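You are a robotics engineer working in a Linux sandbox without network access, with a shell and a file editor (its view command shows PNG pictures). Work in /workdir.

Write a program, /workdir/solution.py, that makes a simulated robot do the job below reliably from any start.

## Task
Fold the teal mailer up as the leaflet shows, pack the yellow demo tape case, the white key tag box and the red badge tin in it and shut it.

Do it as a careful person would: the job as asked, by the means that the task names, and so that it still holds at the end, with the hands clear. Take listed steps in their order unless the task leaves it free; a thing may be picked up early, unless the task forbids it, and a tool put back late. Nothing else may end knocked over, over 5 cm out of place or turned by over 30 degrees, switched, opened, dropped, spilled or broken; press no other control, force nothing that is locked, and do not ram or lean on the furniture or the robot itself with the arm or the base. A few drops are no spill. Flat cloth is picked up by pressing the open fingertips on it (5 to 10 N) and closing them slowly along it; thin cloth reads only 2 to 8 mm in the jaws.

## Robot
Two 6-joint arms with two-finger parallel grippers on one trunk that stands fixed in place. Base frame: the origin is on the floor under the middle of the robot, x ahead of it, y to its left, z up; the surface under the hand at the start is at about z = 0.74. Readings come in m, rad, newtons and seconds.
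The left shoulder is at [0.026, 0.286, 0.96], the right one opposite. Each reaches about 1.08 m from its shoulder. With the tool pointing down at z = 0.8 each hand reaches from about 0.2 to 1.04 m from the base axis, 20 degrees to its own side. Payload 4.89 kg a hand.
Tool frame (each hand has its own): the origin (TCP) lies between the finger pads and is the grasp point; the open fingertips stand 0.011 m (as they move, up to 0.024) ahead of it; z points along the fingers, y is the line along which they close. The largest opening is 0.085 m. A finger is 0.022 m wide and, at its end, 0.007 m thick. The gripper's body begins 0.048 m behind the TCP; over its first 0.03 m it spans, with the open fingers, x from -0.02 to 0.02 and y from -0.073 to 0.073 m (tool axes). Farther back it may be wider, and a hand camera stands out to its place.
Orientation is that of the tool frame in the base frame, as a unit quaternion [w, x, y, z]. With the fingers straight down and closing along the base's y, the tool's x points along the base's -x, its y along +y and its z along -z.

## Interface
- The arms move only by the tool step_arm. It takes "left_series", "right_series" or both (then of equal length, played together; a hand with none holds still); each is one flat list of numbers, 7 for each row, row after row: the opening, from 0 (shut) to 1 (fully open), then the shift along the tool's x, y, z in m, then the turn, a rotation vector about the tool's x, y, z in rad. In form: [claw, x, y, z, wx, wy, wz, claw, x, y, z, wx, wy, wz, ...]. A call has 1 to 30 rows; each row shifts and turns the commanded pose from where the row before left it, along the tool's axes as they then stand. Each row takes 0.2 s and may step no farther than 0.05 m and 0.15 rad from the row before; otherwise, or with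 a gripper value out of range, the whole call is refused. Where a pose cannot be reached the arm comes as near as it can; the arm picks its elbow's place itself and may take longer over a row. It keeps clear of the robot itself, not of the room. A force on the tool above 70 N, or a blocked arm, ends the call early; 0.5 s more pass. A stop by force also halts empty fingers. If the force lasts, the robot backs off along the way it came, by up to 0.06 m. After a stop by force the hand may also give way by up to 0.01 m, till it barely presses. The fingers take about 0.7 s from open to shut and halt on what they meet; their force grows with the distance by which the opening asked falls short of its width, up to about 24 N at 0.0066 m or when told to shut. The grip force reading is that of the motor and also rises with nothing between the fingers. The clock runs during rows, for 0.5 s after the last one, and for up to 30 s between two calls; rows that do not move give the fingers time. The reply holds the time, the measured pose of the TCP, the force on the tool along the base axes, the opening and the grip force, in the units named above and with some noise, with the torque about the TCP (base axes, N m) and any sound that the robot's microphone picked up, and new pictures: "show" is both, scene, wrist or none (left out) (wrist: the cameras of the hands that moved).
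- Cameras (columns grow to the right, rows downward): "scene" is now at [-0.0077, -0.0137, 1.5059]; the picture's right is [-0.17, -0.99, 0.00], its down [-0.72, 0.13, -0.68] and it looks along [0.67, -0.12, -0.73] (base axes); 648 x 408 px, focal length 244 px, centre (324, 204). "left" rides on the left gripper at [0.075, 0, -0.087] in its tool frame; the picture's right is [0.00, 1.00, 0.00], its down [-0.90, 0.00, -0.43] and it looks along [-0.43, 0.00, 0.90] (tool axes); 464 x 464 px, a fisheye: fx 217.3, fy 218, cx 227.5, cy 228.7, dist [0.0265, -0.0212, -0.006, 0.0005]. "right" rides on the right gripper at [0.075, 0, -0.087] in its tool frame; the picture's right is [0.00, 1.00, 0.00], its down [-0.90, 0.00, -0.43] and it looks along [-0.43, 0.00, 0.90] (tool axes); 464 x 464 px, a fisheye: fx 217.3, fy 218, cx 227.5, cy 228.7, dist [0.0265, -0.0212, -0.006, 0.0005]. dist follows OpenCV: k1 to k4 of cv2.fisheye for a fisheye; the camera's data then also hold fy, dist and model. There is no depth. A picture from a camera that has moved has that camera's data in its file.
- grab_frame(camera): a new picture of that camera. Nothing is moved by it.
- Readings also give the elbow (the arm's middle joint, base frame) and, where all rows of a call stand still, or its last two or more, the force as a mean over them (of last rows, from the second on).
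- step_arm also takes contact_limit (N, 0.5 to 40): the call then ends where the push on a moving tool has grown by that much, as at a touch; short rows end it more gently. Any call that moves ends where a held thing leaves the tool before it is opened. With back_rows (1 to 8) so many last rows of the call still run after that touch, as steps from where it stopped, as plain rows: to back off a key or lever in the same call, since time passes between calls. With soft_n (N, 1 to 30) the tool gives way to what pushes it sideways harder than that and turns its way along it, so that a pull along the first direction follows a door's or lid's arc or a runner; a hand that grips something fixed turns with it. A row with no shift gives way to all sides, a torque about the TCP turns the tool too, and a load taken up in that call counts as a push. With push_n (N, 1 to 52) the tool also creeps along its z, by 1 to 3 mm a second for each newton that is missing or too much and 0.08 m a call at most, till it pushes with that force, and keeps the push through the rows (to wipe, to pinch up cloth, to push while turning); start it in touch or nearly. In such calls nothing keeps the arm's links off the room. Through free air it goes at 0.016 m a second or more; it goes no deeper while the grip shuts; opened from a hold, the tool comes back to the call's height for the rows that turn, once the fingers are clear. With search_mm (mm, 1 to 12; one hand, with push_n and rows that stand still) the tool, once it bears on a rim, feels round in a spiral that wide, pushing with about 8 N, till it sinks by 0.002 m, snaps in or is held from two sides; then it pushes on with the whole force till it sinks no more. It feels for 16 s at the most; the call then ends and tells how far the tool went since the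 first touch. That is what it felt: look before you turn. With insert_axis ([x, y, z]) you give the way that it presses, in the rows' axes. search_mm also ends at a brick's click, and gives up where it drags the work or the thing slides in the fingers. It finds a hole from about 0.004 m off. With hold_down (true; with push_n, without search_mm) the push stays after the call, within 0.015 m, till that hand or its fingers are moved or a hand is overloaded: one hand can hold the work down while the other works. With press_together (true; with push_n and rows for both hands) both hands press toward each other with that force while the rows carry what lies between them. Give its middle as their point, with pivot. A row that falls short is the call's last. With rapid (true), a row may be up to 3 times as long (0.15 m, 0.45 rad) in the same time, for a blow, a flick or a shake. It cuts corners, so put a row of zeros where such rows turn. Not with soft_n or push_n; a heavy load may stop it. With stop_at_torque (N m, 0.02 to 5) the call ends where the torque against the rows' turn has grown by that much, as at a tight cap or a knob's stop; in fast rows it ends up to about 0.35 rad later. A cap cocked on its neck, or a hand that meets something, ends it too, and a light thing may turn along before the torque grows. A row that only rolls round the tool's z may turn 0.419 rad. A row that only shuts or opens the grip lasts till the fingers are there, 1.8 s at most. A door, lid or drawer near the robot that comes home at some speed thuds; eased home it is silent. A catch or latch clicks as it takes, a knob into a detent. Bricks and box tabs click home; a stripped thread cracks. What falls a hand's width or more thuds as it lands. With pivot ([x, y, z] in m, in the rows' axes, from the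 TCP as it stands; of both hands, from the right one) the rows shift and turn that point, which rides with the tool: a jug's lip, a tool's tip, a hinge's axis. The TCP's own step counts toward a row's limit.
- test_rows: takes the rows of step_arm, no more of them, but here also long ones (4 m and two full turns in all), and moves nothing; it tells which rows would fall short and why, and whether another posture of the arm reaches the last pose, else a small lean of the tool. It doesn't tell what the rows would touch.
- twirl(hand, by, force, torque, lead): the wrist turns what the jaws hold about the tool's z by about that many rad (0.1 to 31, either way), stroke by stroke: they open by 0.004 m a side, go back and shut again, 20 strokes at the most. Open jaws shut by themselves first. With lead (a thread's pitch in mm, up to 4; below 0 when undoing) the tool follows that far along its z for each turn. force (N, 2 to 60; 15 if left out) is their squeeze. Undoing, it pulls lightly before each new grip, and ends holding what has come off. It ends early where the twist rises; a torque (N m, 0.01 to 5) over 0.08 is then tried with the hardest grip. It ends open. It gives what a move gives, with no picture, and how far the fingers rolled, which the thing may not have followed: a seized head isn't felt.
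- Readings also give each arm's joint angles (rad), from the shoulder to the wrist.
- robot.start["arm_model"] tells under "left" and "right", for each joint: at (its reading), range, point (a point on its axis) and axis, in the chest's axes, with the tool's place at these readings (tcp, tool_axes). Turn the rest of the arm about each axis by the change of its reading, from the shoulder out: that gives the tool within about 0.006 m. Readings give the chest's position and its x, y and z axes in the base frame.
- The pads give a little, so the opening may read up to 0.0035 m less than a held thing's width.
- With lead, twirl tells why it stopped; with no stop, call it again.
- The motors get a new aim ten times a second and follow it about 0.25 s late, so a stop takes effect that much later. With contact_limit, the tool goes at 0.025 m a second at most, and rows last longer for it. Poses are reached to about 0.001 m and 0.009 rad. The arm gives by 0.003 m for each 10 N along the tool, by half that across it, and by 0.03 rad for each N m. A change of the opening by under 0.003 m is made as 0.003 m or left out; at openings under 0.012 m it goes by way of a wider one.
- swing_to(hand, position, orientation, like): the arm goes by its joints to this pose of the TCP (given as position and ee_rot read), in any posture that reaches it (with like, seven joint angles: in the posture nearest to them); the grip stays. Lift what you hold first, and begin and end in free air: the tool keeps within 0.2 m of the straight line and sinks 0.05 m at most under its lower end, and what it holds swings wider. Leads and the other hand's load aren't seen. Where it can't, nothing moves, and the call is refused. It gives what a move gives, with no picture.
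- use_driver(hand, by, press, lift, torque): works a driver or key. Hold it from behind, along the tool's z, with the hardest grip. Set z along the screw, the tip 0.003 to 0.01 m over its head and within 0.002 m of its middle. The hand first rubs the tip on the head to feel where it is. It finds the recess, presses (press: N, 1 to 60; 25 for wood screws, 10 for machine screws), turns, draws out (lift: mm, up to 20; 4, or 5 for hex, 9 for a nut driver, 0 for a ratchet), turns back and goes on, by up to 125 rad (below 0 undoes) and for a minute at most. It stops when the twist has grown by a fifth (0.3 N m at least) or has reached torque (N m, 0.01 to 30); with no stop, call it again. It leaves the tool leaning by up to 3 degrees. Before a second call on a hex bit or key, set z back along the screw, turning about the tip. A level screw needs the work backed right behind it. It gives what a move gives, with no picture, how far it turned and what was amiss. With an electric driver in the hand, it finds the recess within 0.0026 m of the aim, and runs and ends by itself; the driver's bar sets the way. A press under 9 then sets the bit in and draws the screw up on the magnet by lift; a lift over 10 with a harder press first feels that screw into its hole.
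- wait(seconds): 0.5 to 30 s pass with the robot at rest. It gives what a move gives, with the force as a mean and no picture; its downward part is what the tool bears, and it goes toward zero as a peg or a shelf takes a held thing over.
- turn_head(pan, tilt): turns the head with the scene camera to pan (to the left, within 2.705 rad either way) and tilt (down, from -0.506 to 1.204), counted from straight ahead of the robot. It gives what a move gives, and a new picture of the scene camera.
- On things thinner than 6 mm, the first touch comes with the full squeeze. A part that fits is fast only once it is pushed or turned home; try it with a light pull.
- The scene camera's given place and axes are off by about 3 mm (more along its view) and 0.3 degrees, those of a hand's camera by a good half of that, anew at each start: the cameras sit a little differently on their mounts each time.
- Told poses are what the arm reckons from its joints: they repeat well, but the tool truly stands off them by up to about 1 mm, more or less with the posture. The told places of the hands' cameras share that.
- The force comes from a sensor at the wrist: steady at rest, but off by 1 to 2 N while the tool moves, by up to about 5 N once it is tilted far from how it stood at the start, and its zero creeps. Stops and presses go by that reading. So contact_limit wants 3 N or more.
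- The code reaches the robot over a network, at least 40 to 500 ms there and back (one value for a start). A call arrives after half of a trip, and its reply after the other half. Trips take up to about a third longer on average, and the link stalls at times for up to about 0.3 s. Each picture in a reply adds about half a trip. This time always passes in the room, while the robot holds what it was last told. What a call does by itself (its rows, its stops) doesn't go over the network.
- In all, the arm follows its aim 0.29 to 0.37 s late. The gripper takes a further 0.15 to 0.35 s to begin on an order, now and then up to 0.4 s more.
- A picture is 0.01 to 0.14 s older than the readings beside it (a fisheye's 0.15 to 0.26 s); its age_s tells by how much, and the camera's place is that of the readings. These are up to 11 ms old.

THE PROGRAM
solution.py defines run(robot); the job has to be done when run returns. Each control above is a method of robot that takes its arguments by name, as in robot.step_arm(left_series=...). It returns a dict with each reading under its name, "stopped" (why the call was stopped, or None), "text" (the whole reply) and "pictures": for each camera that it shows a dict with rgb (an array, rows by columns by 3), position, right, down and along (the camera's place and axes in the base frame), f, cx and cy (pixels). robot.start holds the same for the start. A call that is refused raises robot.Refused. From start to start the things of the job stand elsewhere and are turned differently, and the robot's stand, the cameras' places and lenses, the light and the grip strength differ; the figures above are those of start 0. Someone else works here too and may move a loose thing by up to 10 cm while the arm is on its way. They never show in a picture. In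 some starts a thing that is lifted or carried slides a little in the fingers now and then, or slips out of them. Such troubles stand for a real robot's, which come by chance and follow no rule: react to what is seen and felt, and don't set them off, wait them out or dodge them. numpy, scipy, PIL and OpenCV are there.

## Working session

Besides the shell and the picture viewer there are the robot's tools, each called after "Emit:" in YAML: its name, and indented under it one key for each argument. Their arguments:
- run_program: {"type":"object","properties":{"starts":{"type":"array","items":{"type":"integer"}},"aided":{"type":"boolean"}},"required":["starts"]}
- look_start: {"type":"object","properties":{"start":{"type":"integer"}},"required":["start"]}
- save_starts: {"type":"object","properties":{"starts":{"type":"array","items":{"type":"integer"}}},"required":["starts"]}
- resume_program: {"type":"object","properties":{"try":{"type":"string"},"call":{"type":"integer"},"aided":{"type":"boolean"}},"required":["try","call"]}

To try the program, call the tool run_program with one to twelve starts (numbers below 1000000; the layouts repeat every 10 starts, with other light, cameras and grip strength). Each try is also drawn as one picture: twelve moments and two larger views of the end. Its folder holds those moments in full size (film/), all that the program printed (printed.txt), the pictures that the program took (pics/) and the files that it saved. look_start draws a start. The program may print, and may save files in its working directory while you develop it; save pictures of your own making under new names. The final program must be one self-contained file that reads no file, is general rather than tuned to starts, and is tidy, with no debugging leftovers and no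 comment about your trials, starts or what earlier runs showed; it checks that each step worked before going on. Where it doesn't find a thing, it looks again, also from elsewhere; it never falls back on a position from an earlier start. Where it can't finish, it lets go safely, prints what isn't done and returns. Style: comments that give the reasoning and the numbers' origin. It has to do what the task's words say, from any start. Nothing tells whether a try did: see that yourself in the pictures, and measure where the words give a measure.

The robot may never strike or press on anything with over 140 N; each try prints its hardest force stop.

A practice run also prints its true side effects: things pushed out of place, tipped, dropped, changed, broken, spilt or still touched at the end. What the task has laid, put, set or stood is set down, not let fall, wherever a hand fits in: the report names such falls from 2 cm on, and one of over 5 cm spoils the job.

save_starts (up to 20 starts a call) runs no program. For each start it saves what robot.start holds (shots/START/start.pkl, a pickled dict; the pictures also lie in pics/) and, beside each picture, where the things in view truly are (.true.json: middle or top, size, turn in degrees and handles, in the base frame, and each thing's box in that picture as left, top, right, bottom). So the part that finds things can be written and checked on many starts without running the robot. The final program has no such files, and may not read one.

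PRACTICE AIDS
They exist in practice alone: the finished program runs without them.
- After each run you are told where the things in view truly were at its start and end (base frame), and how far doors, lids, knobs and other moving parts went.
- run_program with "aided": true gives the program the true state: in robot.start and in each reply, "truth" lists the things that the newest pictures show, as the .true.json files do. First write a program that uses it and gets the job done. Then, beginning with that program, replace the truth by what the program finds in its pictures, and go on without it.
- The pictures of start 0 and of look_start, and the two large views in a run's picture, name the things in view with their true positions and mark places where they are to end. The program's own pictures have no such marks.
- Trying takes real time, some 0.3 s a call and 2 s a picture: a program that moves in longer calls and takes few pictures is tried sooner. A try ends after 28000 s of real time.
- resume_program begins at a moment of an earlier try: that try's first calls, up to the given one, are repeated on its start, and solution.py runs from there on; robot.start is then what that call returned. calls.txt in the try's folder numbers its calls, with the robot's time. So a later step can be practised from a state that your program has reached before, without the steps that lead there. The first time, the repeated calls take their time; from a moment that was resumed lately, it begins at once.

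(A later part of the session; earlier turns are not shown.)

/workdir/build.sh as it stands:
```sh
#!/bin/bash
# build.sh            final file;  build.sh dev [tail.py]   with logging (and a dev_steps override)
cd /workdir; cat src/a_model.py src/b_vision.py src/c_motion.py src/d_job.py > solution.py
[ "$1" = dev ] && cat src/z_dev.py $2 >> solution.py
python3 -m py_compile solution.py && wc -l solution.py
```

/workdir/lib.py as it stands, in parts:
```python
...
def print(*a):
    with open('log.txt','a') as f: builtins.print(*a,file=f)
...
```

```bash
cd /workdir && cat src/b_vision.py
```

```text
# ------------------------------------------------------------------------------------------------------ seeing

class View:
    """A picture with its camera."""

    def __init__(self, picture):
        self.lens = picture
        self.place = 1000 * vec(*picture['position'])
        self.axes = np.array([picture['right'], picture['down'], picture['along']], float)
        self.rgb = cv2.GaussianBlur(np.asarray(picture['rgb'], np.float32), (0, 0), 0.7)
        r, g, b = cv2.split(self.rgb)
        # In any light the card's green exceeds its red by 25 levels or more, and in deep shade by a third of the
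        # green; on wood, mat and robot it does so by 5 at most. The map runs from +1 (card) to -1 (something else).
        excess = g - r - 0.5 * np.maximum(np.abs(b - g) - 6, 0)
        self.teal = np.clip((excess / np.clip(g / 70, 0.35, 1) - 14) / 10, -1, 1)
        # The black hands and the fisheye's rim hide what is behind them, and so count neither way.
        hidden = (self.rgb.max(2) < np.where(np.abs(r - b) < 18, 85, 55)) & (self.teal < -0.5)
        self.known = 1 - cv2.dilate(hidden.astype(np.float32), np.ones((3, 3)))
        self.teal *= self.known

    def project(self, points):
        x, y, z = np.moveaxis((points - self.place) @ self.axes.T, -1, 0)
        radius = np.maximum(np.hypot(x, y), 1e-6)
        off_axis = np.arctan2(radius, z)
        if self.lens.get('model') == 'fisheye':
            within = np.minimum(off_axis, 1.2)     # the polynomial holds only inside the picture
            bent = off_axis * (1 + sum(k * within ** (2 * i + 2) for i, k in enumerate(self.lens['dist'])))
        else:
            bent = np.tan(np.minimum(off_axis, 1.45))
        return np.stack([self.lens['cx'] + self.lens['f'] * bent * x / radius,
                         self.lens['cy'] + self.lens.get('fy', self.lens['f']) * bent * y / radius], -1)

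    def plan(self, image, frame, reach, grain):
        """The image as seen from straight above on the frame's level: rows along v, columns along u."""
        u, v = np.meshgrid(*(np.arange(-round(r / grain), round(r / grain) + 1) * grain for r in reach))
        pixels = self.project(frame.to_base(np.stack([u, v, 0 * u], -1))).astype(np.float32)
        return cv2.remap(image, pixels, None, cv2.INTER_LINEAR)

    def mailer_cover(self, frame, faces):
        """The pixels that the mailer would cover."""
        cover = np.zeros(self.teal.shape, np.uint8)
        eye = frame.from_base(self.place)
        for outline, normal in faces:
            near_face = outline + normal * np.sign(normal @ (eye - outline[0])) * CARD / 2
            cv2.fillPoly(cover, [np.int32(16 * self.project(frame.to_base(near_face)))], 1, shift=4)
        return cover

    def solid_cover(self, points):
        """The pixels that a convex body would cover."""
        hull = cv2.convexHull(np.int32(16 * self.project(points)))
        return cv2.fillConvexPoly(np.zeros(self.teal.shape, np.uint8), hull, 1, shift=4)

    def disregard(self, lying):
        """Lets the pixels of this thing, with 8 mm round it, count neither for the card nor against it."""
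        hidden = self.solid_cover(Lying(lying.frame, vec(*lying.size) + (16, 16, 8)).corners()) & (self.teal < 0)
        self.known, self.teal = self.known * (1 - hidden), self.teal * (1 - hidden)


def total(image, cover):
    return cv2.mean(image, cover)[0] * cv2.countNonZero(cover)


def climb(score, start, steps, halvings=5):
    """The nearest maximum of score, by trying a step along each axis and halving the steps."""
    best, height, steps = vec(*start), score(vec(*start)), vec(*steps)
    for _ in range(halvings):
        for _ in range(20):
            before = height
            for step in np.vstack([np.diag(steps), -np.diag(steps)]):
                if step.any() and (there := score(best + step)) > height:
                    best, height = best + step, there
            if height == before:
                break
        steps /= 2
    return best, height


def best_of(found):
    return max(found, key=lambda scored: scored[0])


def peak(scores, frame, grain):
    """The highest score of a plan and the frame at its place."""
    _, height, _, (column, row) = cv2.minMaxLoc(scores)
    rows, columns = scores.shape
    return height, frame.moved((column - columns // 2) * grain, (row - rows // 2) * grain)


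def search_shape(seen, middle, grain, outlines, yaws):
    """The frame in which these outlines cover most of what a plan shows."""
    half, found = int(np.linalg.norm(np.vstack(outlines)[:, :2], axis=1).max() / grain) + 1, []
    for yaw in yaws:
        shape = np.zeros((2 * half + 1, 2 * half + 1), np.float32)
        for outline in outlines:
            cv2.fillPoly(shape, [np.int32(np.round((outline @ turn(yaw).T)[:, :2] / grain + half))], 1)
        height, frame = peak(cv2.filter2D(seen, -1, shape, borderType=cv2.BORDER_CONSTANT), middle, grain)
        found.append((height / shape.sum(), frame.moved(0, 0, yaw=yaw)))
    return best_of(found)[1]


def search_blank(views, level):
    """Roughly where the flat blank lies, anywhere in reach and at any turn."""
    grain, middle = 6, Frame(750, 0, level, 0)
    seen = sum(view.plan(view.teal, middle, (480, 750), grain) for view in views)
    return search_shape(seen, middle, grain, list(OUTLINES.values()), range(-180, 180, 4))


def mailer_score(views, frame, folds):
    faces = mailer_faces(folds)
    return sum(total(view.teal, view.mailer_cover(frame, faces)) for view in views)


def mailer_match(views, frame, folds):
    """How much of the card in view, on and close round the mailer's outline, agrees with it: 0 to 1."""
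    faces, both, either = mailer_faces(folds), 0, 200    # a few pixels prove nothing
    for view in views:
        cover = view.mailer_cover(frame, faces)
        teal = (view.teal > 0) & (cv2.dilate(cover, np.ones((25, 25))) > 0)
        cover = (cover > 0) & (view.known > 0)
        both, either = both + np.sum(teal & cover), either + np.sum(teal | cover)
    return both / either


def fit_mailer(views, frame, folds, loose=(), free=(1, 1, 1)):
    """Moves the mailer, as far as u, v and turn are free, and bends its loose creases till it covers the card best.

    A panel that lies in front of other card leaves no mark on the outline. So each degree by which a crease
    departs from its expected angle has to be paid for with a pixel of evidence."""
    def apply(x):
        return frame.moved(x[0], x[1], 0, x[2]), {**folds, **{name: folds[name] + by for name, by in zip(loose, x[3:])}}

    def score(x):
        return mailer_score(views, *apply(x)) - np.abs(x[3:]).sum()

    steps = [*vec(8, 8, 3) * free] + [8] * len(loose)
    best, _ = climb(score, np.zeros(len(steps)), steps)
    # A crease that has not folded at all is too far from its expected angle to be found by climbing.
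    for axis, name in enumerate(loose, 3):
        jump = max((np.r_[best[:axis], angle - folds[name], best[axis + 1:]] for angle in range(0, 100, 10)), key=score)
        if score(jump) > score(best):
            best, _ = climb(score, jump, steps)
    return apply(best)


def search_mailer(views, frame, folds):
    """Roughly where the mailer is, if it has been moved by up to 12 cm and turned by up to 30 degrees."""
    shifts, faces = range(-120, 121, 20), mailer_faces(folds)
    return max((frame.moved(u, v, 0, yaw) for u, v, yaw in itertools.product(shifts, shifts, range(-24, 25, 12))),
               key=lambda there: sum(total(view.teal, view.mailer_cover(there, faces)) for view in views))


def find_table_edge(view, level):
    """A frame on the table's near edge with v pointing onto the table, or None.

    The camera has to be over the table, so that the top is seen straight against the darker floor."""
    grain, found = 1.5, []
    light = np.log(view.rgb[..., 1] + 10)
    usable = cv2.erode(np.float32(view.teal < 0), np.ones((7, 7)))
    for yaw in np.arange(-98, -81.9, 0.5):
        middle = Frame(view.place[0] - 150, view.place[1], level, yaw)
        plan, valid = (view.plan(image, middle, (330, 160), grain) for image in (light, usable))
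        # Each column has one vote at most: the top is lighter than the floor by 30 % or more.
        beyond, before = np.roll(plan, -2, 0), np.roll(plan, 2, 0)
        is_top = beyond > np.percentile(plan, 90) - 0.3
        step = np.clip((beyond - before) / 0.3, 0, 1) * is_top * (valid > 0.99)
        votes = cv2.GaussianBlur(step[3:-3].sum(1, keepdims=True), (1, 0), 0, sigmaY=1.5) * grain
        found.append(peak(votes, middle, grain))
    length, frame = best_of(found)
    return frame if length > 150 else None


def patch(image, width, height, du=0, dv=0):
    """The mean of a plan over a rectangle that stands off from each pixel by (du, dv); all in pixels."""
    mean = cv2.blur(image, (int(width) | 1, int(height) | 1))
    return np.roll(mean, (-round(dv), -round(du)), (0, 1))


def rims(plan, size, grain, band, skirt=(0, 0)):
    """The plan's means just inside and just outside a rectangle centred on each pixel.

    The sides come in the order -u, -v, +u, +v. The skirt is how far a box's side faces show beyond its top."""
    a, b, band = size[0] / grain, size[1] / grain, band / grain
    inside, outside = [], []
    for sign in (-1, 1):
        for means, (du, dv) in ((inside, (-band, -band)), (outside, band + np.maximum(sign * vec(*skirt), 0) / grain)):
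            means.append(patch(plan, band, 0.8 * b, du=sign * (a / 2 + du)))
            means.append(patch(plan, 0.8 * a, band, dv=sign * (b / 2 + dv)))
    return np.array(inside), np.array(outside)


def find_board(view, near):
    """The order board under the frame `near`: a grey mat that is bluer than the table round it. Or None.

    Things may hide its far end, so only its near two thirds are matched."""
    grain, part, found = 2, (BOARD[0], 170), []
    r, _, b = cv2.split(view.rgb)
    grey = np.where(view.teal < 0, np.clip((b - r) / (b + r + 20), -0.14, 0.05), -0.14)
    for yaw in range(-8, 9, 2):
        middle = near.moved(0, -40, BOARD[2], yaw)
        inside, outside = rims(view.plan(grey, middle, (170, 220), grain), part, grain, 7)
        steps = np.clip(inside - outside, 0, 0.1)[:3]
        found.append(peak(np.cbrt(steps.prod(0))[50:-50, 45:-45], middle, grain))
    height, frame = best_of(found)
    return Lying(frame.moved(0, (BOARD[1] - part[1]) / 2, -BOARD[2]), BOARD) if height > 0.015 else None


class Coloured:
    """A thing that is found by its colour.

    bodies maps each extent that it can lie with to the points that span its coloured part; fill is the share
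    of that part that labels and glare leave coloured."""

    def __init__(self, name, colour, bodies, fill):
        self.name, self.colour, self.bodies, self.fill = name, colour, bodies, fill

    def mask(self, view):
        """Without specks and lines, such as the fringes of other things, or leads."""
        return cv2.morphologyEx(np.float32(self.colour(*cv2.split(view.rgb))), cv2.MORPH_OPEN, np.ones((3, 3)))

    def cover(self, view, lying):
        return view.solid_cover(lying.frame.to_base(self.bodies[lying.size]))

    def fit(self, views, lying):
        gains = [np.where(self.mask(view), 1, -0.3 * view.known).astype(np.float32) for view in views]

        def moved(x):
            return Lying(lying.frame.moved(x[0], x[1], 0, x[2]), lying.size)

        def score(x):
            return sum(total(gain, self.cover(view, moved(x))) for view, gain in zip(views, gains))

        x, height = max((climb(score, (0, 0, yaw), (6, 6, 6)) for yaw in (0, -12, 12)), key=lambda f: f[1])
        return height, moved(x)

    def certainty(self, views, lying):
        """1 where the outline is filled with the colour, and none of it lies just outside."""
        within = around = room = 0
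        for view in views:
            mask, cover = self.mask(view), self.cover(view, lying)
            rim = max(5, int(np.sqrt(cover.sum()) / 2))
            within += np.sum(mask * cv2.dilate(cover, np.ones((3, 3))))
            around += np.sum(mask * cv2.dilate(cover, np.ones((rim, rim))))
            room += np.sum(cover * (0.7 + 0.3 * view.known))    # what is dark may be a finger, but also a mat
        return within / (max(around, self.fill * room) + 20)     # a few pixels prove nothing

    def search(self, views, area, reach):
        """Where the thing is, its outline has the colour at each of its heights and in each view."""
        grain, masks, found = 3, [self.mask(view) for view in views], []
        for size, body in self.bodies.items():
            seen = sum(view.plan(mask, area.moved(0, 0, height), reach, grain)
                       for view, mask in zip(views, masks) for height in np.linspace(body[0, 2], size[2], 5))
            seen -= cv2.GaussianBlur(seen, (0, 0), 50 / grain)      # wide patches, such as the floor, don't count
            rough = search_shape(seen, area, grain, [body[body[:, 2] == size[2]]], range(-90, 90, 6))
            found.append(self.fit(views, Lying(rough, size)))
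        _, lying = best_of(found)
        return self.certainty(views, lying), lying

    def refine(self, views, lying):
        """The last view decides; the others settle what cannot be seen in it."""
        _, lying = self.fit(views, lying)
        return self.certainty(views[-1:], lying), lying


def yellow(r, g, b):
    """Glare pales the case almost to the table's tone, so it is told by its hue against that of the wood."""
    wood = (g > np.percentile(g, 60)) & (r > b + 12) & (r < 250)
    hue = np.median((g - b)[wood]) / max(5, np.median((r - g)[wood])) if wood.any() else 1
    overexposed = 1.5 * np.maximum(r - 248, 0)      # red is cut off first, which turns wood yellow
    return (g - b > (hue + 0.2) * (r - g) + 5 + overexposed) & (r > g - 2)


def red(r, g, b):
    """Even in glare the tin's lid scores 38 by this measure; table and board score 10 at most."""
    return r - g - 1.5 * np.abs(g - b) > 25


def prism(outline, bottom, top):
    return np.array([(x, y, z) for z in (bottom, top) for x, y in outline])


def block(length, width, height):
    return prism(densely(vec((-1, -1), (1, -1), (1, 1), (-1, 1)) * (length, width) / 2, 30), 0, height)


class White:
    """The key box. White is hard to tell from a bright table, so it is found by the look of its top."""
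    name = 'white key tag box'

    @staticmethod
    def scores(plan, size, grain, skirt):
        """How much a rectangle round each pixel looks like that top: 0.7 or more if it is that top.

        It has a step on every side, within them an even, colourless and bright margin, and dark lettering."""
        inside, outside = rims(plan, size, grain, 2.5, skirt)
        white, contrast = inside.mean(0), np.linalg.norm(inside - outside, axis=-1) / 45
        steps = np.where(contrast < 1, np.sqrt(contrast), 1 + 0.3 * np.log(np.maximum(contrast, 1))).mean(0)
        allowed = np.maximum(contrast.min(0), 1)    # what stands out clearly may be shaded or tinted more
        uneven = np.linalg.norm(inside - white, axis=-1).mean(0) / 45
        tinted = np.clip(white.max(-1) - white.min(-1) - 18, 0, None) / 30
        dull = np.clip(outside[..., 2].mean(0) + 12 - white[..., 2], 0, None) / 30
        lettering = np.clip((white - patch(plan, 36 / grain, 6 / grain))[..., 1] / 15, 0, 1)
        return steps - (uneven + tinted) / allowed - dull + 0.2 * lettering - 0.32

    def scan(self, view, lying, reach, grain, yaws, sides=True):
        found, size, cut = [], lying.size, int(60 / grain)
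        for yaw in yaws:
            top = lying.frame.moved(0, 0, size[2], yaw)
            eye = top.from_base(view.place)
            skirt = sides * np.clip(eye[:2] * size[2] / (eye[2] + size[2]), -15, 15)
            scores = self.scores(view.plan(view.rgb, top, (reach + 60, reach + 60), grain), size, grain, skirt)
            score, frame = peak(scores[cut:-cut, cut:-cut], top, grain)
            found.append((score, Lying(frame.moved(0, 0, -size[2]), size)))
        return best_of(found)

    def search(self, views, area, reach):
        on_side = KEY_BOX[0], KEY_BOX[2], KEY_BOX[1]
        found = []
        for view, (size, doubt) in itertools.product(views, ((KEY_BOX, 0), (on_side, 0.15))):
            rough = self.scan(view, Lying(area, size), max(reach), 2.5, range(-90, 90, 7), sides=False)[1]
            score, lying = self.refine([view], rough)
            found.append((score - doubt, lying))
        return best_of(found)

    def refine(self, views, lying):
        return self.scan(views[-1], lying, 10, 0.5, range(-7, 8))


# The case stands on its edge, or lies flat after a fall. Only the tin's lid, its upper half, is red.
THINGS = (Coloured('yellow demo tape case', yellow,
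                   {size: block(*size) for size in (CASE, (CASE[0], CASE[2], CASE[1]))}, fill=0.45),
          White(),
          Coloured('red badge tin', red,
                   {TIN: prism([TIN[0] / 2 * vec(cos(a), sin(a)) for a in range(0, 360, 15)], TIN[2] / 2, TIN[2])},
                   fill=0.75))
```

```bash
cd /workdir && ./build.sh && wc -l solution.py && python3 - <<'E'
import ast,re
src=open('solution.py').read()
t=ast.parse(src)
names=set()
for n in ast.walk(t):
    if isinstance(n,(ast.FunctionDef,ast.ClassDef)): names.add(n.name)
    if isinstance(n,ast.Assign):
        for x in n.targets:
            for y in ast.walk(x):
                if isinstance(y,ast.Name): names.add(y.id)
                if isinstance(y,ast.Attribute): names.add(y.attr)
for k in sorted(names):
    if len(re.findall(r'\b'+re.escape(k)+r'\b',src))<2: print('once:',k)
print(max(len(l) for l in src.splitlines()))
E
grep -n -i "truth\|trial\|start [0-9]\|debug\|open(\|print(" solution.py; cp solution.py bak/final_071.py
```

```text
1582 solution.py
1582 solution.py
once: run
120
1568:                print(f'The {hand.name} hand stays where it is: {trouble}.')
1578:            print(f'Could not {name}: {trouble}.')
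1579:            print('Not done:', '; '.join(name for name, _ in steps[number:]))
1582:    print('The mailer is folded, packed and shut.')
```

Emit:
run_program:
  starts: [70,71,72,73,74,75,76,77,78,79]

```text
start 70: the program ran to its end; ended at 956 s after 403 calls; force stops 0; side effects: none; picture: runs/071_start70/film.png
truly, at the start (base frame, m): teal mailer middle [0.67, -0.254, 0.741], turned -77.0 degrees; yellow demo tape case middle [0.84, 0.075, 0.783], turned -90.0 degrees; teal mailer inside top [0.674, -0.253, 0.743], turned -77.0 degrees; white key tag box middle [0.648, 0.111, 0.757], turned -27.0 degrees; red badge tin middle [0.76, 0.075, 0.758], turned -90.0 degrees; teal mailer front wall middle [0.578, -0.275, 0.741], turned to 0.0 degrees (shut 90.0, open 0.0); teal mailer right front ear middle [0.605, -0.388, 0.741], turned to -0.0 degrees (shut 90.0, open 0.0); teal mailer right outer wall middle [0.699, -0.38, 0.741], turned to -0.0 degrees (shut 90.0, open 0.0); teal mailer left front ear middle [0.553, -0.161, 0.741], turned to -0.0 degrees (shut 90.0, open 0.0); teal mailer right wall top middle [0.707, -0.418, 0.741], turned to 0.0 degrees (shut 90.0, open 0.0); teal mailer right inner wall middle [0.716, -0.455, 0.741], turned to 0.0 degrees (shut 90.0, open 0.0); teal mailer left outer wall middle [0.641, -0.128, 0.741], turned to -0.0 degrees (shut 90.0, open 0.0); teal mailer back wall middle [0.762, -0.233, 0.741], turned to -0.0 degrees (shut 90.0, open 0.0); teal mailer right back ear middle [0.787, -0.347, 0.741], turned to 0.0 degrees (shut 90.0, open 0.0); teal mailer left wall top middle [0.633, -0.09, 0.741], turned to 0.0 degrees (shut 90.0, open 0.0); teal mailer left back ear middle [0.735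, -0.12, 0.741], turned to 0.0 degrees (shut 90.0, open 0.0)
truly, at the end (base frame, m): teal mailer right wall top middle [0.702, -0.287, 0.812], turned to 92.5 degrees (shut 90.0, open 0.0); order board middle [0.75, 0.075, 0.744], turned -90.0 degrees; teal mailer left wall top middle [0.695, -0.106, 0.812], turned to 91.9 degrees (shut 90.0, open 0.0); teal mailer right outer wall middle [0.702, -0.29, 0.777], turned to 89.6 degrees (shut 90.0, open 0.0); teal mailer right lid wing middle [0.702, -0.277, 0.787], turned to 92.3 degrees (shut 90.0, open 0.0); teal mailer left outer wall middle [0.695, -0.103, 0.777], turned to 89.6 degrees (shut 90.0, open 0.0); teal mailer left lid wing middle [0.696, -0.115, 0.787], turned to 91.1 degrees (shut 90.0, open 0.0); yellow patch plug middle [0.862, 0.178, 0.754], turned -90.0 degrees; teal mailer lid middle [0.699, -0.197, 0.813], turned to 88.8 degrees (shut 90.0, open 0.0); teal mailer back wall middle [0.757, -0.194, 0.777], turned to 90.5 degrees (shut 90.0, open 0.0); green patch plug middle [0.862, 0.218, 0.754], turned -90.0 degrees; teal mailer tuck flap middle [0.642, -0.199, 0.782], turned to 90.9 degrees (shut 90.0, open 0.0); teal mailer front wall middle [0.639, -0.199, 0.777], turned to 89.6 degrees (shut 90.0, open 0.0); red patch plug middle [0.862, 0.258, 0.754], turned -90.0 degrees; yellow patch lead middle [0.995, 0.178, 0.752]; blue patch plug middle [0.862, 0.298, 0.754], turned -90.0 degrees
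truly, parts that move: teal mailer front wall turns from 90 (shut) to 0 (open) degrees: 0 at the start, -2.3 to 147.9 on the way, 89.6 at the end; teal mailer right front ear turns from 90 (shut) to 0 (open) degrees: -0 at the start, -27.4 to 164.9 on the way, 89.5 at the end; teal mailer right outer wall turns from 90 (shut) to 0 (open) degrees: -0 at the start, -0.1 to 90.3 on the way, 89.6 at the end; teal mailer left front ear turns from 90 (shut) to 0 (open) degrees: -0 at the start, -27.4 to 167.2 on the way, 90 at the end; teal mailer right wall top turns from 90 (shut) to 0 (open) degrees: 0 at the start, -1.3 to 99.4 on the way, 92.5 at the end; teal mailer right inner wall turns from 90 (shut) to 0 (open) degrees: 0 at the start, 0 to 100.3 on the way, 86.9 at the end; teal mailer left outer wall turns from 90 (shut) to 0 (open) degrees: -0 at the start, -0 to 90.3 on the way, 89.6 at the end; teal mailer back wall turns from 90 (shut) to 0 (open) degrees: -0 at the start, -0.8 to 162 on the way, 90.5 at the end
The mailer is folded, packed and shut.

start 71: the program ran to its end; ended at 680 s after 361 calls; force stops 0; side effects: none; picture: runs/071_start71/film.png
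truly, at the start (base frame, m): teal mailer middle [0.788, -0.257, 0.741], turned -115.0 degrees; yellow demo tape case middle [0.89, 0.075, 0.783], turned -90.0 degrees; teal mailer inside top [0.792, -0.258, 0.743], turned -115.0 degrees; white key tag box middle [0.707, 0.029, 0.757], turned 59.0 degrees; red badge tin middle [0.81, 0.075, 0.758], turned -90.0 degrees; teal mailer right front ear middle [0.655, -0.324, 0.741], turned to -0.0 degrees (shut 90.0, open 0.0); teal mailer right wall top middle [0.718, -0.41, 0.741], turned to 0.0 degrees (shut 90.0, open 0.0); teal mailer right inner wall middle [0.702, -0.444, 0.741], turned to 0.0 degrees (shut 90.0, open 0.0); teal mailer right outer wall middle [0.734, -0.374, 0.741], turned to -0.0 degrees (shut 90.0, open 0.0); teal mailer front wall middle [0.702, -0.218, 0.741], turned to 0.0 degrees (shut 90.0, open 0.0); teal mailer right back ear middle [0.824, -0.401, 0.741], turned to 0.0 degrees (shut 90.0, open 0.0); red patch plug middle [0.912, 0.258, 0.754], turned -90.0 degrees; order board middle [0.8, 0.075, 0.744], turned -90.0 degrees; green patch plug middle [0.912, 0.218, 0.754], turned -90.0 degrees; blue patch plug middle [0.912, 0.298, 0.754], turned -90.0 degrees; yellow patch plug middle [0.912, 0.178, 0.754], turned -90.0 degrees
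truly, at the end (base frame, m): teal mailer middle [0.697, -0.2, 0.741], turned -90.0 degrees; yellow demo tape case middle [0.667, -0.201, 0.777], turned -91.0 degrees; teal mailer inside top [0.701, -0.2, 0.743], turned -90.0 degrees; white key tag box middle [0.707, 0.029, 0.757], turned 59.0 degrees; red badge tin middle [0.81, 0.075, 0.758], turned -90.0 degrees; teal mailer tuck flap middle [0.756, -0.2, 0.959], turned to 1.0 degrees (shut 90.0, open 0.0); teal mailer lid middle [0.757, -0.2, 0.87], turned to 0.4 degrees (shut 90.0, open 0.0); teal mailer right lid wing middle [0.756, -0.308, 0.87], turned to 0.3 degrees (shut 90.0, open 0.0); teal mailer left lid wing middle [0.757, -0.091, 0.87], turned to 0.0 degrees (shut 90.0, open 0.0); teal mailer right wall top middle [0.696, -0.29, 0.812], turned to 93.4 degrees (shut 90.0, open 0.0); teal mailer left wall top middle [0.697, -0.109, 0.812], turned to 91.3 degrees (shut 90.0, open 0.0); teal mailer front wall middle [0.638, -0.199, 0.777], turned to 90.2 degrees (shut 90.0, open 0.0); teal mailer right front ear middle [0.664, -0.29, 0.776], turned to 89.6 degrees (shut 90.0, open 0.0); teal mailer right inner wall middle [0.696, -0.286, 0.777], turned to 86.0 degrees (shut 90.0, open 0.0); teal mailer left front ear middle [0.665, -0.109, 0.776], turned to 89.5 degrees (shut 90.0, open 0.0); teal mailer right outer wall middle [0.696, -0.293, 0.777], turned to 89.6 degrees (shut 90.0, open 0.0)
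truly, parts that move: teal mailer right front ear turns from 90 (shut) to 0 (open) degrees: -0 at the start, -19.4 to 165.5 on the way, 89.6 at the end; teal mailer right wall top turns from 90 (shut) to 0 (open) degrees: 0 at the start, -1.2 to 99.6 on the way, 93.4 at the end; teal mailer right inner wall turns from 90 (shut) to 0 (open) degrees: 0 at the start, 0 to 110.4 on the way, 86 at the end; teal mailer right outer wall turns from 90 (shut) to 0 (open) degrees: -0 at the start, -0 to 90.3 on the way, 89.6 at the end; teal mailer front wall turns from 90 (shut) to 0 (open) degrees: 0 at the start, -2.3 to 145.1 on the way, 90.2 at the end; teal mailer right back ear turns from 90 (shut) to 0 (open) degrees: 0 at the start, -77.5 to 148.7 on the way, 89.5 at the end; teal mailer left front ear turns from 90 (shut) to 0 (open) degrees: -0 at the start, -19.4 to 167.3 on the way, 89.5 at the end; teal mailer left outer wall turns from 90 (shut) to 0 (open) degrees: -0 at the start, -0 to 90.3 on the way, 89.6 at the end
Could not pack the white key tag box: it keeps getting away.
Not done: pack the white key tag box; pack the red badge tin; fold the wings and the flap of the lid; shut the lid

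start 72: the program ran to its end; ended at 826 s after 400 calls; force stops 0; side effects: none; picture: runs/071_start72/film.png
truly, at the start (base frame, m): teal mailer middle [0.652, -0.195, 0.741], turned -114.0 degrees; yellow demo tape case middle [0.74, 0.125, 0.783], turned -90.0 degrees; teal mailer inside top [0.655, -0.197, 0.743], turned -114.0 degrees; white key tag box middle [0.556, 0.08, 0.757], turned 178.0 degrees; red badge tin middle [0.66, 0.125, 0.758], turned -90.0 degrees; teal mailer right back ear middle [0.689, -0.34, 0.741], turned to 0.0 degrees (shut 90.0, open 0.0); order board middle [0.65, 0.125, 0.744], turned -90.0 degrees; teal mailer right lid wing middle [0.778, -0.371, 0.741], turned to 0.0 degrees (shut 90.0, open 0.0); teal mailer back wall middle [0.738, -0.234, 0.741], turned to -0.0 degrees (shut 90.0, open 0.0); teal mailer lid middle [0.823, -0.272, 0.741], turned to -0.0 degrees (shut 90.0, open 0.0); teal mailer right outer wall middle [0.599, -0.313, 0.741], turned to -0.0 degrees (shut 90.0, open 0.0); teal mailer right wall top middle [0.583, -0.348, 0.741], turned to 0.0 degrees (shut 90.0, open 0.0); yellow patch plug middle [0.762, 0.228, 0.754], turned -90.0 degrees; teal mailer right inner wall middle [0.567, -0.383, 0.741], turned to 0.0 degrees (shut 90.0, open 0.0); green patch plug middle [0.762, 0.268, 0.754], turned -90.0 degrees; teal mailer tuck flap middle [0.904, -0.309, 0.741], turned to -0.0 degrees (shut 90.0, open 0.0)
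truly, at the end (base frame, m): teal mailer left wall top middle [0.696, -0.112, 0.812], turned to 90.7 degrees (shut 90.0, open 0.0); teal mailer right wall top middle [0.696, -0.292, 0.812], turned to 91.8 degrees (shut 90.0, open 0.0); teal mailer left outer wall middle [0.696, -0.108, 0.777], turned to 89.6 degrees (shut 90.0, open 0.0); teal mailer left lid wing middle [0.696, -0.12, 0.787], turned to 90.3 degrees (shut 90.0, open 0.0); teal mailer right outer wall middle [0.696, -0.295, 0.777], turned to 89.6 degrees (shut 90.0, open 0.0); teal mailer right lid wing middle [0.697, -0.284, 0.787], turned to 90.5 degrees (shut 90.0, open 0.0); order board middle [0.65, 0.125, 0.744], turned -90.0 degrees; teal mailer lid middle [0.697, -0.202, 0.813], turned to 88.8 degrees (shut 90.0, open 0.0); teal mailer back wall middle [0.755, -0.202, 0.777], turned to 90.5 degrees (shut 90.0, open 0.0); yellow patch plug middle [0.762, 0.228, 0.754], turned -90.0 degrees; blue t-shirt middle [0.877, -0.623, 0.774], its own corners (two of the hem, then the upper outer ends) [[0.877, -0.692, 0.742], [0.877, -0.636, 0.741], [0.971, -0.596, 0.741], [0.795, -0.683, 0.745]], the middle of its top edge [0.882, -0.532, 0.741], 21% lying open; teal mailer tuck flap middle [0.64, -0.202, 0.782], turned to 90.8 degrees (shut 90.0, open 0.0); teal mailer front wall middle [0.637, -0.202, 0.777], turned to 89.6 degrees (shut 90.0, open 0.0); green patch plug middle [0.762, 0.268, 0.754], turned -90.0 degrees; yellow patch lead middle [0.895, 0.228, 0.752]; green patch lead middle [0.895, 0.268, 0.752]
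truly, parts that move: teal mailer right back ear turns from 90 (shut) to 0 (open) degrees: 0 at the start, -76.8 to 146.5 on the way, 89.5 at the end; teal mailer right lid wing turns from 90 (shut) to 0 (open) degrees: 0 at the start, 0 to 154.7 on the way, 90.5 at the end; teal mailer back wall turns from 90 (shut) to 0 (open) degrees: -0 at the start, -0.8 to 162 on the way, 90.5 at the end; teal mailer lid turns from 90 (shut) to 0 (open) degrees: -0 at the start, -2.2 to 88.9 on the way, 88.8 at the end; teal mailer right outer wall turns from 90 (shut) to 0 (open) degrees: -0 at the start, -0.1 to 90.3 on the way, 89.6 at the end; teal mailer right wall top turns from 90 (shut) to 0 (open) degrees: 0 at the start, -1.2 to 99.6 on the way, 91.8 at the end; teal mailer right inner wall turns from 90 (shut) to 0 (open) degrees: 0 at the start, 0 to 109.9 on the way, 87.6 at the end; teal mailer tuck flap turns from 90 (shut) to 0 (open) degrees: -0 at the start, -0 to 115.6 on the way, 90.8 at the end
The mailer is folded, packed and shut.

start 73: the program ran to its end; ended at 762 s after 404 calls; force stops 0; side effects: none; picture: runs/071_start73/film.png
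truly, at the start (base frame, m): teal mailer middle [0.672, -0.256, 0.741], turned -108.0 degrees; yellow demo tape case middle [0.733, 0.123, 0.783], turned -89.0 degrees; teal mailer inside top [0.676, -0.257, 0.743], turned -108.0 degrees; white key tag box middle [0.554, 0.165, 0.757], turned -14.0 degrees; red badge tin middle [0.653, 0.122, 0.758], turned -89.0 degrees; order board middle [0.643, 0.121, 0.744], turned -89.0 degrees; yellow patch plug middle [0.762, 0.228, 0.754], turned -90.0 degrees; teal mailer right front ear middle [0.547, -0.338, 0.741], turned to -0.0 degrees (shut 90.0, open 0.0); green patch plug middle [0.762, 0.268, 0.754], turned -90.0 degrees; teal mailer front wall middle [0.582, -0.227, 0.741], turned to 0.0 degrees (shut 90.0, open 0.0); red patch plug middle [0.762, 0.308, 0.754], turned -90.0 degrees; teal mailer right outer wall middle [0.632, -0.379, 0.741], turned to -0.0 degrees (shut 90.0, open 0.0); blue patch plug middle [0.762, 0.348, 0.754], turned -90.0 degrees; teal mailer right wall top middle [0.62, -0.416, 0.741], turned to 0.0 degrees (shut 90.0, open 0.0); teal mailer right inner wall middle [0.608, -0.452, 0.741], turned to 0.0 degrees (shut 90.0, open 0.0); orange patch plug middle [0.762, 0.388, 0.754], turned -90.0 degrees
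truly, at the end (base frame, m): teal mailer right wall top middle [0.691, -0.29, 0.812], turned to 92.6 degrees (shut 90.0, open 0.0); teal mailer left wall top middle [0.694, -0.109, 0.813], turned to 90.3 degrees (shut 90.0, open 0.0); teal mailer right outer wall middle [0.691, -0.293, 0.777], turned to 89.6 degrees (shut 90.0, open 0.0); teal mailer left outer wall middle [0.695, -0.106, 0.777], turned to 89.6 degrees (shut 90.0, open 0.0); teal mailer right lid wing middle [0.692, -0.281, 0.787], turned to 89.7 degrees (shut 90.0, open 0.0); teal mailer left lid wing middle [0.695, -0.117, 0.787], turned to 89.2 degrees (shut 90.0, open 0.0); order board middle [0.643, 0.121, 0.744], turned -89.0 degrees; teal mailer lid middle [0.694, -0.199, 0.813], turned to 88.8 degrees (shut 90.0, open 0.0); teal mailer back wall middle [0.751, -0.2, 0.777], turned to 90.5 degrees (shut 90.0, open 0.0); yellow patch plug middle [0.762, 0.228, 0.754], turned -90.0 degrees; blue t-shirt middle [0.877, -0.623, 0.774], its own corners (two of the hem, then the upper outer ends) [[0.877, -0.692, 0.742], [0.877, -0.636, 0.741], [0.971, -0.596, 0.741], [0.795, -0.683, 0.745]], the middle of its top edge [0.882, -0.532, 0.741], 21% lying open; teal mailer tuck flap middle [0.637, -0.198, 0.782], turned to 90.9 degrees (shut 90.0, open 0.0); teal mailer front wall middle [0.633, -0.198, 0.777], turned to 89.5 degrees (shut 90.0, open 0.0); green patch plug middle [0.762, 0.268, 0.754], turned -90.0 degrees; yellow patch lead middle [0.895, 0.228, 0.752]; green patch lead middle [0.895, 0.268, 0.752]
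truly, parts that move: teal mailer right front ear turns from 90 (shut) to 0 (open) degrees: -0 at the start, -27.8 to 166.7 on the way, 89.5 at the end; teal mailer front wall turns from 90 (shut) to 0 (open) degrees: 0 at the start, -2.5 to 148.5 on the way, 89.5 at the end; teal mailer right outer wall turns from 90 (shut) to 0 (open) degrees: -0 at the start, -0 to 90.3 on the way, 89.6 at the end; teal mailer right wall top turns from 90 (shut) to 0 (open) degrees: 0 at the start, -1.2 to 99.4 on the way, 92.6 at the end; teal mailer right inner wall turns from 90 (shut) to 0 (open) degrees: 0 at the start, 0 to 109.5 on the way, 86.9 at the end; teal mailer left back ear turns from 90 (shut) to 0 (open) degrees: 0 at the start, -77.3 to 146.2 on the way, 89.5 at the end; teal mailer left outer wall turns from 90 (shut) to 0 (open) degrees: -0 at the start, -0 to 90.3 on the way, 89.6 at the end; teal mailer left wall top turns from 90 (shut) to 0 (open) degrees: 0 at the start, -1 to 99.5 on the way, 90.3 at the end
The mailer is folded, packed and shut.

start 74: the program ran to its end; ended at 538 s after 280 calls; force stops 0; side effects: none; picture: runs/071_start74/film.png
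truly, at the start (base frame, m): teal mailer middle [0.774, -0.175, 0.741], turned -131.0 degrees; yellow demo tape case middle [0.89, 0.125, 0.783], turned -90.0 degrees; teal mailer inside top [0.777, -0.177, 0.743], turned -131.0 degrees; white key tag box middle [0.689, 0.08, 0.757], turned -114.0 degrees; red badge tin middle [0.81, 0.125, 0.758], turned -90.0 degrees; teal mailer right wall top middle [0.663, -0.301, 0.741], turned to 0.0 degrees (shut 90.0, open 0.0); teal mailer right inner wall middle [0.638, -0.329, 0.741], turned to 0.0 degrees (shut 90.0, open 0.0); teal mailer right outer wall middle [0.689, -0.271, 0.741], turned to -0.0 degrees (shut 90.0, open 0.0); teal mailer right back ear middle [0.767, -0.323, 0.741], turned to 0.0 degrees (shut 90.0, open 0.0); teal mailer right front ear middle [0.628, -0.2, 0.741], turned to -0.0 degrees (shut 90.0, open 0.0); teal mailer right lid wing middle [0.843, -0.38, 0.741], turned to 0.0 degrees (shut 90.0, open 0.0); teal mailer back wall middle [0.846, -0.237, 0.741], turned to -0.0 degrees (shut 90.0, open 0.0); teal mailer front wall middle [0.704, -0.112, 0.741], turned to 0.0 degrees (shut 90.0, open 0.0); order board middle [0.8, 0.125, 0.744], turned -90.0 degrees; teal mailer lid middle [0.915, -0.299, 0.741], turned to -0.0 degrees (shut 90.0, open 0.0); teal mailer left front ear middle [0.782, -0.026, 0.741], turned to -0.0 degrees (shut 90.0, open 0.0)
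truly, at the end (base frame, m): teal mailer middle [0.699, -0.201, 0.741], turned -90.0 degrees; yellow demo tape case middle [0.89, 0.125, 0.783], turned -90.0 degrees; teal mailer inside top [0.703, -0.201, 0.743], turned -90.0 degrees; white key tag box middle [0.689, 0.08, 0.757], turned -114.0 degrees; red badge tin middle [0.81, 0.125, 0.758], turned -90.0 degrees; teal mailer right lid wing middle [0.759, -0.309, 0.87], turned to 0.3 degrees (shut 90.0, open 0.0); teal mailer tuck flap middle [0.759, -0.201, 0.959], turned to 1.0 degrees (shut 90.0, open 0.0); teal mailer right wall top middle [0.699, -0.291, 0.812], turned to 93.4 degrees (shut 90.0, open 0.0); teal mailer left lid wing middle [0.759, -0.092, 0.87], turned to 0.0 degrees (shut 90.0, open 0.0); teal mailer right outer wall middle [0.699, -0.294, 0.777], turned to 89.6 degrees (shut 90.0, open 0.0); teal mailer right inner wall middle [0.699, -0.287, 0.777], turned to 86.0 degrees (shut 90.0, open 0.0); teal mailer lid middle [0.759, -0.201, 0.87], turned to 0.5 degrees (shut 90.0, open 0.0); teal mailer left wall top middle [0.699, -0.11, 0.812], turned to 92.9 degrees (shut 90.0, open 0.0); teal mailer back wall middle [0.759, -0.201, 0.777], turned to 89.4 degrees (shut 90.0, open 0.0); teal mailer left front ear middle [0.667, -0.11, 0.776], turned to 89.5 degrees (shut 90.0, open 0.0); teal mailer left outer wall middle [0.7, -0.107, 0.777], turned to 89.6 degrees (shut 90.0, open 0.0)
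truly, parts that move: teal mailer right wall top turns from 90 (shut) to 0 (open) degrees: 0 at the start, -1.2 to 99.7 on the way, 93.4 at the end; teal mailer right inner wall turns from 90 (shut) to 0 (open) degrees: 0 at the start, 0 to 99.5 on the way, 86 at the end; teal mailer right outer wall turns from 90 (shut) to 0 (open) degrees: -0 at the start, -0 to 90.3 on the way, 89.6 at the end; teal mailer right back ear turns from 90 (shut) to 0 (open) degrees: 0 at the start, -76 to 147.8 on the way, 89.5 at the end; teal mailer right front ear turns from 90 (shut) to 0 (open) degrees: -0 at the start, -23.9 to 164.2 on the way, 89.7 at the end; teal mailer right lid wing turns from 90 (shut) to 0 (open) degrees: 0 at the start, 0 to 0.4 on the way, 0.3 at the end; teal mailer back wall turns from 90 (shut) to 0 (open) degrees: -0 at the start, -1.2 to 161.8 on the way, 89.4 at the end; teal mailer front wall turns from 90 (shut) to 0 (open) degrees: 0 at the start, -2.5 to 146.7 on the way, 90 at the end
Could not pack the yellow demo tape case: the hand cannot get at it.
Not done: pack the yellow demo tape case; pack the white key tag box; pack the red badge tin; fold the wings and the flap of the lid; shut the lid

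start 75: the program ran to its end; ended at 778 s after 401 calls; force stops 0; side effects: none; picture: runs/071_start75/film.png
truly, at the start (base frame, m): teal mailer middle [0.738, -0.207, 0.741], turned -96.0 degrees; yellow demo tape case middle [0.89, 0.125, 0.783], turned -90.0 degrees; teal mailer inside top [0.742, -0.208, 0.743], turned -96.0 degrees; white key tag box middle [0.689, 0.133, 0.757], turned 85.0 degrees; red badge tin middle [0.81, 0.125, 0.758], turned -90.0 degrees; teal mailer right front ear middle [0.633, -0.313, 0.741], turned to -0.0 degrees (shut 90.0, open 0.0); teal mailer right outer wall middle [0.724, -0.336, 0.741], turned to -0.0 degrees (shut 90.0, open 0.0); teal mailer right wall top middle [0.72, -0.374, 0.741], turned to 0.0 degrees (shut 90.0, open 0.0); teal mailer front wall middle [0.644, -0.198, 0.741], turned to 0.0 degrees (shut 90.0, open 0.0); teal mailer right inner wall middle [0.716, -0.412, 0.741], turned to 0.0 degrees (shut 90.0, open 0.0); teal mailer right back ear middle [0.818, -0.333, 0.741], turned to 0.0 degrees (shut 90.0, open 0.0); teal mailer back wall middle [0.832, -0.217, 0.741], turned to -0.0 degrees (shut 90.0, open 0.0); teal mailer left front ear middle [0.657, -0.082, 0.741], turned to -0.0 degrees (shut 90.0, open 0.0); teal mailer left outer wall middle [0.751, -0.079, 0.741], turned to -0.0 degrees (shut 90.0, open 0.0); teal mailer right lid wing middle [0.913, -0.335, 0.741], turned to 0.0 degrees (shut 90.0, open 0.0); teal mailer left back ear middle [0.843, -0.101, 0.741], turned to 0.0 degrees (shut 90.0, open 0.0)
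truly, at the end (base frame, m): teal mailer left wall top middle [0.717, -0.114, 0.812], turned to 91.6 degrees (shut 90.0, open 0.0); teal mailer right wall top middle [0.709, -0.294, 0.812], turned to 90.7 degrees (shut 90.0, open 0.0); teal mailer left outer wall middle [0.717, -0.111, 0.777], turned to 89.6 degrees (shut 90.0, open 0.0); teal mailer left lid wing middle [0.717, -0.122, 0.787], turned to 89.7 degrees (shut 90.0, open 0.0); teal mailer right outer wall middle [0.709, -0.298, 0.777], turned to 89.6 degrees (shut 90.0, open 0.0); teal mailer right lid wing middle [0.71, -0.286, 0.787], turned to 90.1 degrees (shut 90.0, open 0.0); order board middle [0.8, 0.125, 0.744], turned -90.0 degrees; teal mailer lid middle [0.714, -0.204, 0.813], turned to 88.9 degrees (shut 90.0, open 0.0); teal mailer back wall middle [0.772, -0.207, 0.777], turned to 90.3 degrees (shut 90.0, open 0.0); teal mailer tuck flap middle [0.657, -0.202, 0.782], turned to 90.7 degrees (shut 90.0, open 0.0); teal mailer front wall middle [0.654, -0.202, 0.777], turned to 89.7 degrees (shut 90.0, open 0.0); yellow patch plug middle [0.912, 0.228, 0.754], turned -90.0 degrees; green patch plug middle [0.912, 0.268, 0.754], turned -90.0 degrees; blue t-shirt middle [1.027, -0.623, 0.774], its own corners (two of the hem, then the upper outer ends) [[1.027, -0.692, 0.742], [1.027, -0.636, 0.741], [1.121, -0.596, 0.741], [0.945, -0.683, 0.745]], the middle of its top edge [1.032, -0.532, 0.741], 21% lying open; red patch plug middle [0.912, 0.308, 0.754], turned -90.0 degrees; yellow patch lead middle [1.045, 0.228, 0.752]
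truly, parts that move: teal mailer right front ear turns from 90 (shut) to 0 (open) degrees: -0 at the start, -25 to 166.1 on the way, 89.5 at the end; teal mailer right outer wall turns from 90 (shut) to 0 (open) degrees: -0 at the start, -0 to 90.3 on the way, 89.6 at the end; teal mailer right wall top turns from 90 (shut) to 0 (open) degrees: 0 at the start, -1.2 to 99.7 on the way, 90.7 at the end; teal mailer front wall turns from 90 (shut) to 0 (open) degrees: 0 at the start, -2.5 to 147.1 on the way, 89.7 at the end; teal mailer right inner wall turns from 90 (shut) to 0 (open) degrees: 0 at the start, 0 to 109.6 on the way, 88.8 at the end; teal mailer right back ear turns from 90 (shut) to 0 (open) degrees: 0 at the start, -76.4 to 146.4 on the way, 89.5 at the end; teal mailer back wall turns from 90 (shut) to 0 (open) degrees: -0 at the start, -0.9 to 161.9 on the way, 90.3 at the end; teal mailer left front ear turns from 90 (shut) to 0 (open) degrees: -0 at the start, -25 to 164.9 on the way, 89.9 at the end
The mailer is folded, packed and shut.

start 76: the program ran to its end; ended at 772 s after 401 calls; force stops 0; side effects: none; picture: runs/071_start76/film.png
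truly, at the start (base frame, m): teal mailer middle [0.582, -0.121, 0.741], turned -76.0 degrees; yellow demo tape case middle [0.74, 0.225, 0.783], turned -90.0 degrees; teal mailer inside top [0.586, -0.12, 0.743], turned -76.0 degrees; white key tag box middle [0.547, 0.192, 0.757], turned -73.0 degrees; red badge tin middle [0.66, 0.225, 0.758], turned -90.0 degrees; teal mailer right front ear middle [0.52, -0.256, 0.741], turned to -0.0 degrees (shut 90.0, open 0.0); teal mailer front wall middle [0.49, -0.143, 0.741], turned to 0.0 degrees (shut 90.0, open 0.0); order board middle [0.65, 0.225, 0.744], turned -90.0 degrees; teal mailer right outer wall middle [0.613, -0.246, 0.741], turned to -0.0 degrees (shut 90.0, open 0.0); teal mailer right wall top middle [0.622, -0.284, 0.741], turned to 0.0 degrees (shut 90.0, open 0.0); yellow patch plug middle [0.762, 0.328, 0.754], turned -90.0 degrees; teal mailer right inner wall middle [0.632, -0.321, 0.741], turned to 0.0 degrees (shut 90.0, open 0.0); green patch plug middle [0.762, 0.368, 0.754], turned -90.0 degrees; teal mailer right back ear middle [0.7, -0.211, 0.741], turned to 0.0 degrees (shut 90.0, open 0.0); teal mailer left front ear middle [0.463, -0.03, 0.741], turned to -0.0 degrees (shut 90.0, open 0.0); teal mailer back wall middle [0.674, -0.098, 0.741], turned to -0.0 degrees (shut 90.0, open 0.0)
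truly, at the end (base frame, m): teal mailer right wall top middle [0.692, -0.21, 0.812], turned to 91.0 degrees (shut 90.0, open 0.0); teal mailer left wall top middle [0.692, -0.03, 0.812], turned to 91.4 degrees (shut 90.0, open 0.0); teal mailer right outer wall middle [0.692, -0.214, 0.777], turned to 89.6 degrees (shut 90.0, open 0.0); teal mailer left outer wall middle [0.692, -0.027, 0.777], turned to 89.6 degrees (shut 90.0, open 0.0); teal mailer right lid wing middle [0.693, -0.202, 0.787], turned to 89.4 degrees (shut 90.0, open 0.0); teal mailer left lid wing middle [0.692, -0.038, 0.787], turned to 89.2 degrees (shut 90.0, open 0.0); order board middle [0.65, 0.225, 0.744], turned -90.0 degrees; teal mailer lid middle [0.693, -0.12, 0.813], turned to 88.9 degrees (shut 90.0, open 0.0); blue t-shirt middle [0.877, -0.523, 0.774], its own corners (two of the hem, then the upper outer ends) [[0.877, -0.592, 0.742], [0.877, -0.536, 0.741], [0.971, -0.496, 0.741], [0.795, -0.583, 0.745]], the middle of its top edge [0.882, -0.432, 0.741], 21% lying open; teal mailer back wall middle [0.751, -0.12, 0.777], turned to 90.4 degrees (shut 90.0, open 0.0); yellow patch plug middle [0.762, 0.328, 0.754], turned -90.0 degrees; teal mailer tuck flap middle [0.636, -0.12, 0.782], turned to 90.7 degrees (shut 90.0, open 0.0); teal mailer front wall middle [0.633, -0.12, 0.777], turned to 89.6 degrees (shut 90.0, open 0.0); green patch plug middle [0.762, 0.368, 0.754], turned -90.0 degrees; yellow patch lead middle [0.895, 0.328, 0.752]; green patch lead middle [0.895, 0.368, 0.752]
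truly, parts that move: teal mailer right front ear turns from 90 (shut) to 0 (open) degrees: -0 at the start, -23.2 to 164.7 on the way, 89.5 at the end; teal mailer front wall turns from 90 (shut) to 0 (open) degrees: 0 at the start, -2.4 to 146.5 on the way, 89.6 at the end; teal mailer right outer wall turns from 90 (shut) to 0 (open) degrees: -0 at the start, -0 to 90.3 on the way, 89.6 at the end; teal mailer right wall top turns from 90 (shut) to 0 (open) degrees: 0 at the start, -1.2 to 99.7 on the way, 91 at the end; teal mailer right inner wall turns from 90 (shut) to 0 (open) degrees: 0 at the start, 0 to 108.5 on the way, 88.4 at the end; teal mailer right back ear turns from 90 (shut) to 0 (open) degrees: 0 at the start, -76.1 to 149.7 on the way, 89.5 at the end; teal mailer left front ear turns from 90 (shut) to 0 (open) degrees: -0 at the start, -23.2 to 166.4 on the way, 89.9 at the end; teal mailer back wall turns from 90 (shut) to 0 (open) degrees: -0 at the start, -1.3 to 161.8 on the way, 90.4 at the end
The mailer is folded, packed and shut.

start 77: the program ran to its end; ended at 834 s after 399 calls; force stops 0; side effects: none; picture: runs/071_start77/film.png
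truly, at the start (base frame, m): teal mailer middle [0.726, -0.141, 0.741], turned -103.0 degrees; yellow demo tape case middle [0.89, 0.175, 0.783], turned -90.0 degrees; teal mailer inside top [0.73, -0.142, 0.743], turned -103.0 degrees; white key tag box middle [0.68, 0.166, 0.757], turned 101.0 degrees; red badge tin middle [0.81, 0.175, 0.758], turned -90.0 degrees; teal mailer right front ear middle [0.609, -0.234, 0.741], turned to -0.0 degrees (shut 90.0, open 0.0); teal mailer front wall middle [0.634, -0.12, 0.741], turned to 0.0 degrees (shut 90.0, open 0.0); teal mailer right outer wall middle [0.697, -0.267, 0.741], turned to -0.0 degrees (shut 90.0, open 0.0); teal mailer right wall top middle [0.688, -0.305, 0.741], turned to 0.0 degrees (shut 90.0, open 0.0); teal mailer right inner wall middle [0.68, -0.342, 0.741], turned to 0.0 degrees (shut 90.0, open 0.0); teal mailer right back ear middle [0.791, -0.276, 0.741], turned to 0.0 degrees (shut 90.0, open 0.0); teal mailer left front ear middle [0.661, -0.007, 0.741], turned to -0.0 degrees (shut 90.0, open 0.0); teal mailer back wall middle [0.818, -0.163, 0.741], turned to -0.0 degrees (shut 90.0, open 0.0); teal mailer left outer wall middle [0.755, -0.016, 0.741], turned to -0.0 degrees (shut 90.0, open 0.0); order board middle [0.8, 0.175, 0.744], turned -90.0 degrees; teal mailer left wall top middle [0.764, 0.022, 0.741], turned to 0.0 degrees (shut 90.0, open 0.0)
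truly, at the end (base frame, m): teal mailer right wall top middle [0.714, -0.266, 0.812], turned to 90.8 degrees (shut 90.0, open 0.0); teal mailer left wall top middle [0.712, -0.086, 0.813], turned to 89.8 degrees (shut 90.0, open 0.0); teal mailer right outer wall middle [0.714, -0.27, 0.777], turned to 89.6 degrees (shut 90.0, open 0.0); teal mailer left outer wall middle [0.712, -0.083, 0.777], turned to 89.6 degrees (shut 90.0, open 0.0); teal mailer left lid wing middle [0.712, -0.094, 0.787], turned to 89.7 degrees (shut 90.0, open 0.0); teal mailer right lid wing middle [0.714, -0.258, 0.787], turned to 90.8 degrees (shut 90.0, open 0.0); order board middle [0.8, 0.175, 0.744], turned -90.0 degrees; teal mailer lid middle [0.714, -0.176, 0.813], turned to 88.8 degrees (shut 90.0, open 0.0); teal mailer back wall middle [0.771, -0.175, 0.777], turned to 90.4 degrees (shut 90.0, open 0.0); teal mailer tuck flap middle [0.657, -0.177, 0.782], turned to 90.8 degrees (shut 90.0, open 0.0); teal mailer front wall middle [0.653, -0.177, 0.777], turned to 89.6 degrees (shut 90.0, open 0.0); yellow patch plug middle [0.912, 0.278, 0.754], turned -90.0 degrees; blue t-shirt middle [1.027, -0.573, 0.774], its own corners (two of the hem, then the upper outer ends) [[1.027, -0.642, 0.742], [1.027, -0.586, 0.741], [1.121, -0.546, 0.741], [0.945, -0.633, 0.745]], the middle of its top edge [1.032, -0.482, 0.741], 21% lying open; green patch plug middle [0.912, 0.318, 0.754], turned -90.0 degrees; red patch plug middle [0.912, 0.358, 0.754], turned -90.0 degrees; yellow patch lead middle [1.045, 0.278, 0.752]
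truly, parts that move: teal mailer right front ear turns from 90 (shut) to 0 (open) degrees: -0 at the start, -25.2 to 166.2 on the way, 89.5 at the end; teal mailer front wall turns from 90 (shut) to 0 (open) degrees: 0 at the start, -2.3 to 147.2 on the way, 89.6 at the end; teal mailer right outer wall turns from 90 (shut) to 0 (open) degrees: -0 at the start, -0.1 to 90.3 on the way, 89.6 at the end; teal mailer right wall top turns from 90 (shut) to 0 (open) degrees: 0 at the start, -1.2 to 99.6 on the way, 90.8 at the end; teal mailer right inner wall turns from 90 (shut) to 0 (open) degrees: 0 at the start, 0 to 109.5 on the way, 88.6 at the end; teal mailer right back ear turns from 90 (shut) to 0 (open) degrees: 0 at the start, -76.7 to 149.3 on the way, 89.5 at the end; teal mailer left front ear turns from 90 (shut) to 0 (open) degrees: -0 at the start, -25.2 to 167.3 on the way, 89.9 at the end; teal mailer back wall turns from 90 (shut) to 0 (open) degrees: -0 at the start, -0.8 to 162 on the way, 90.4 at the end
The mailer is folded, packed and shut.

start 78: the program ran to its end; ended at 812 s after 401 calls; force stops 0; side effects: none; picture: runs/071_start78/film.png
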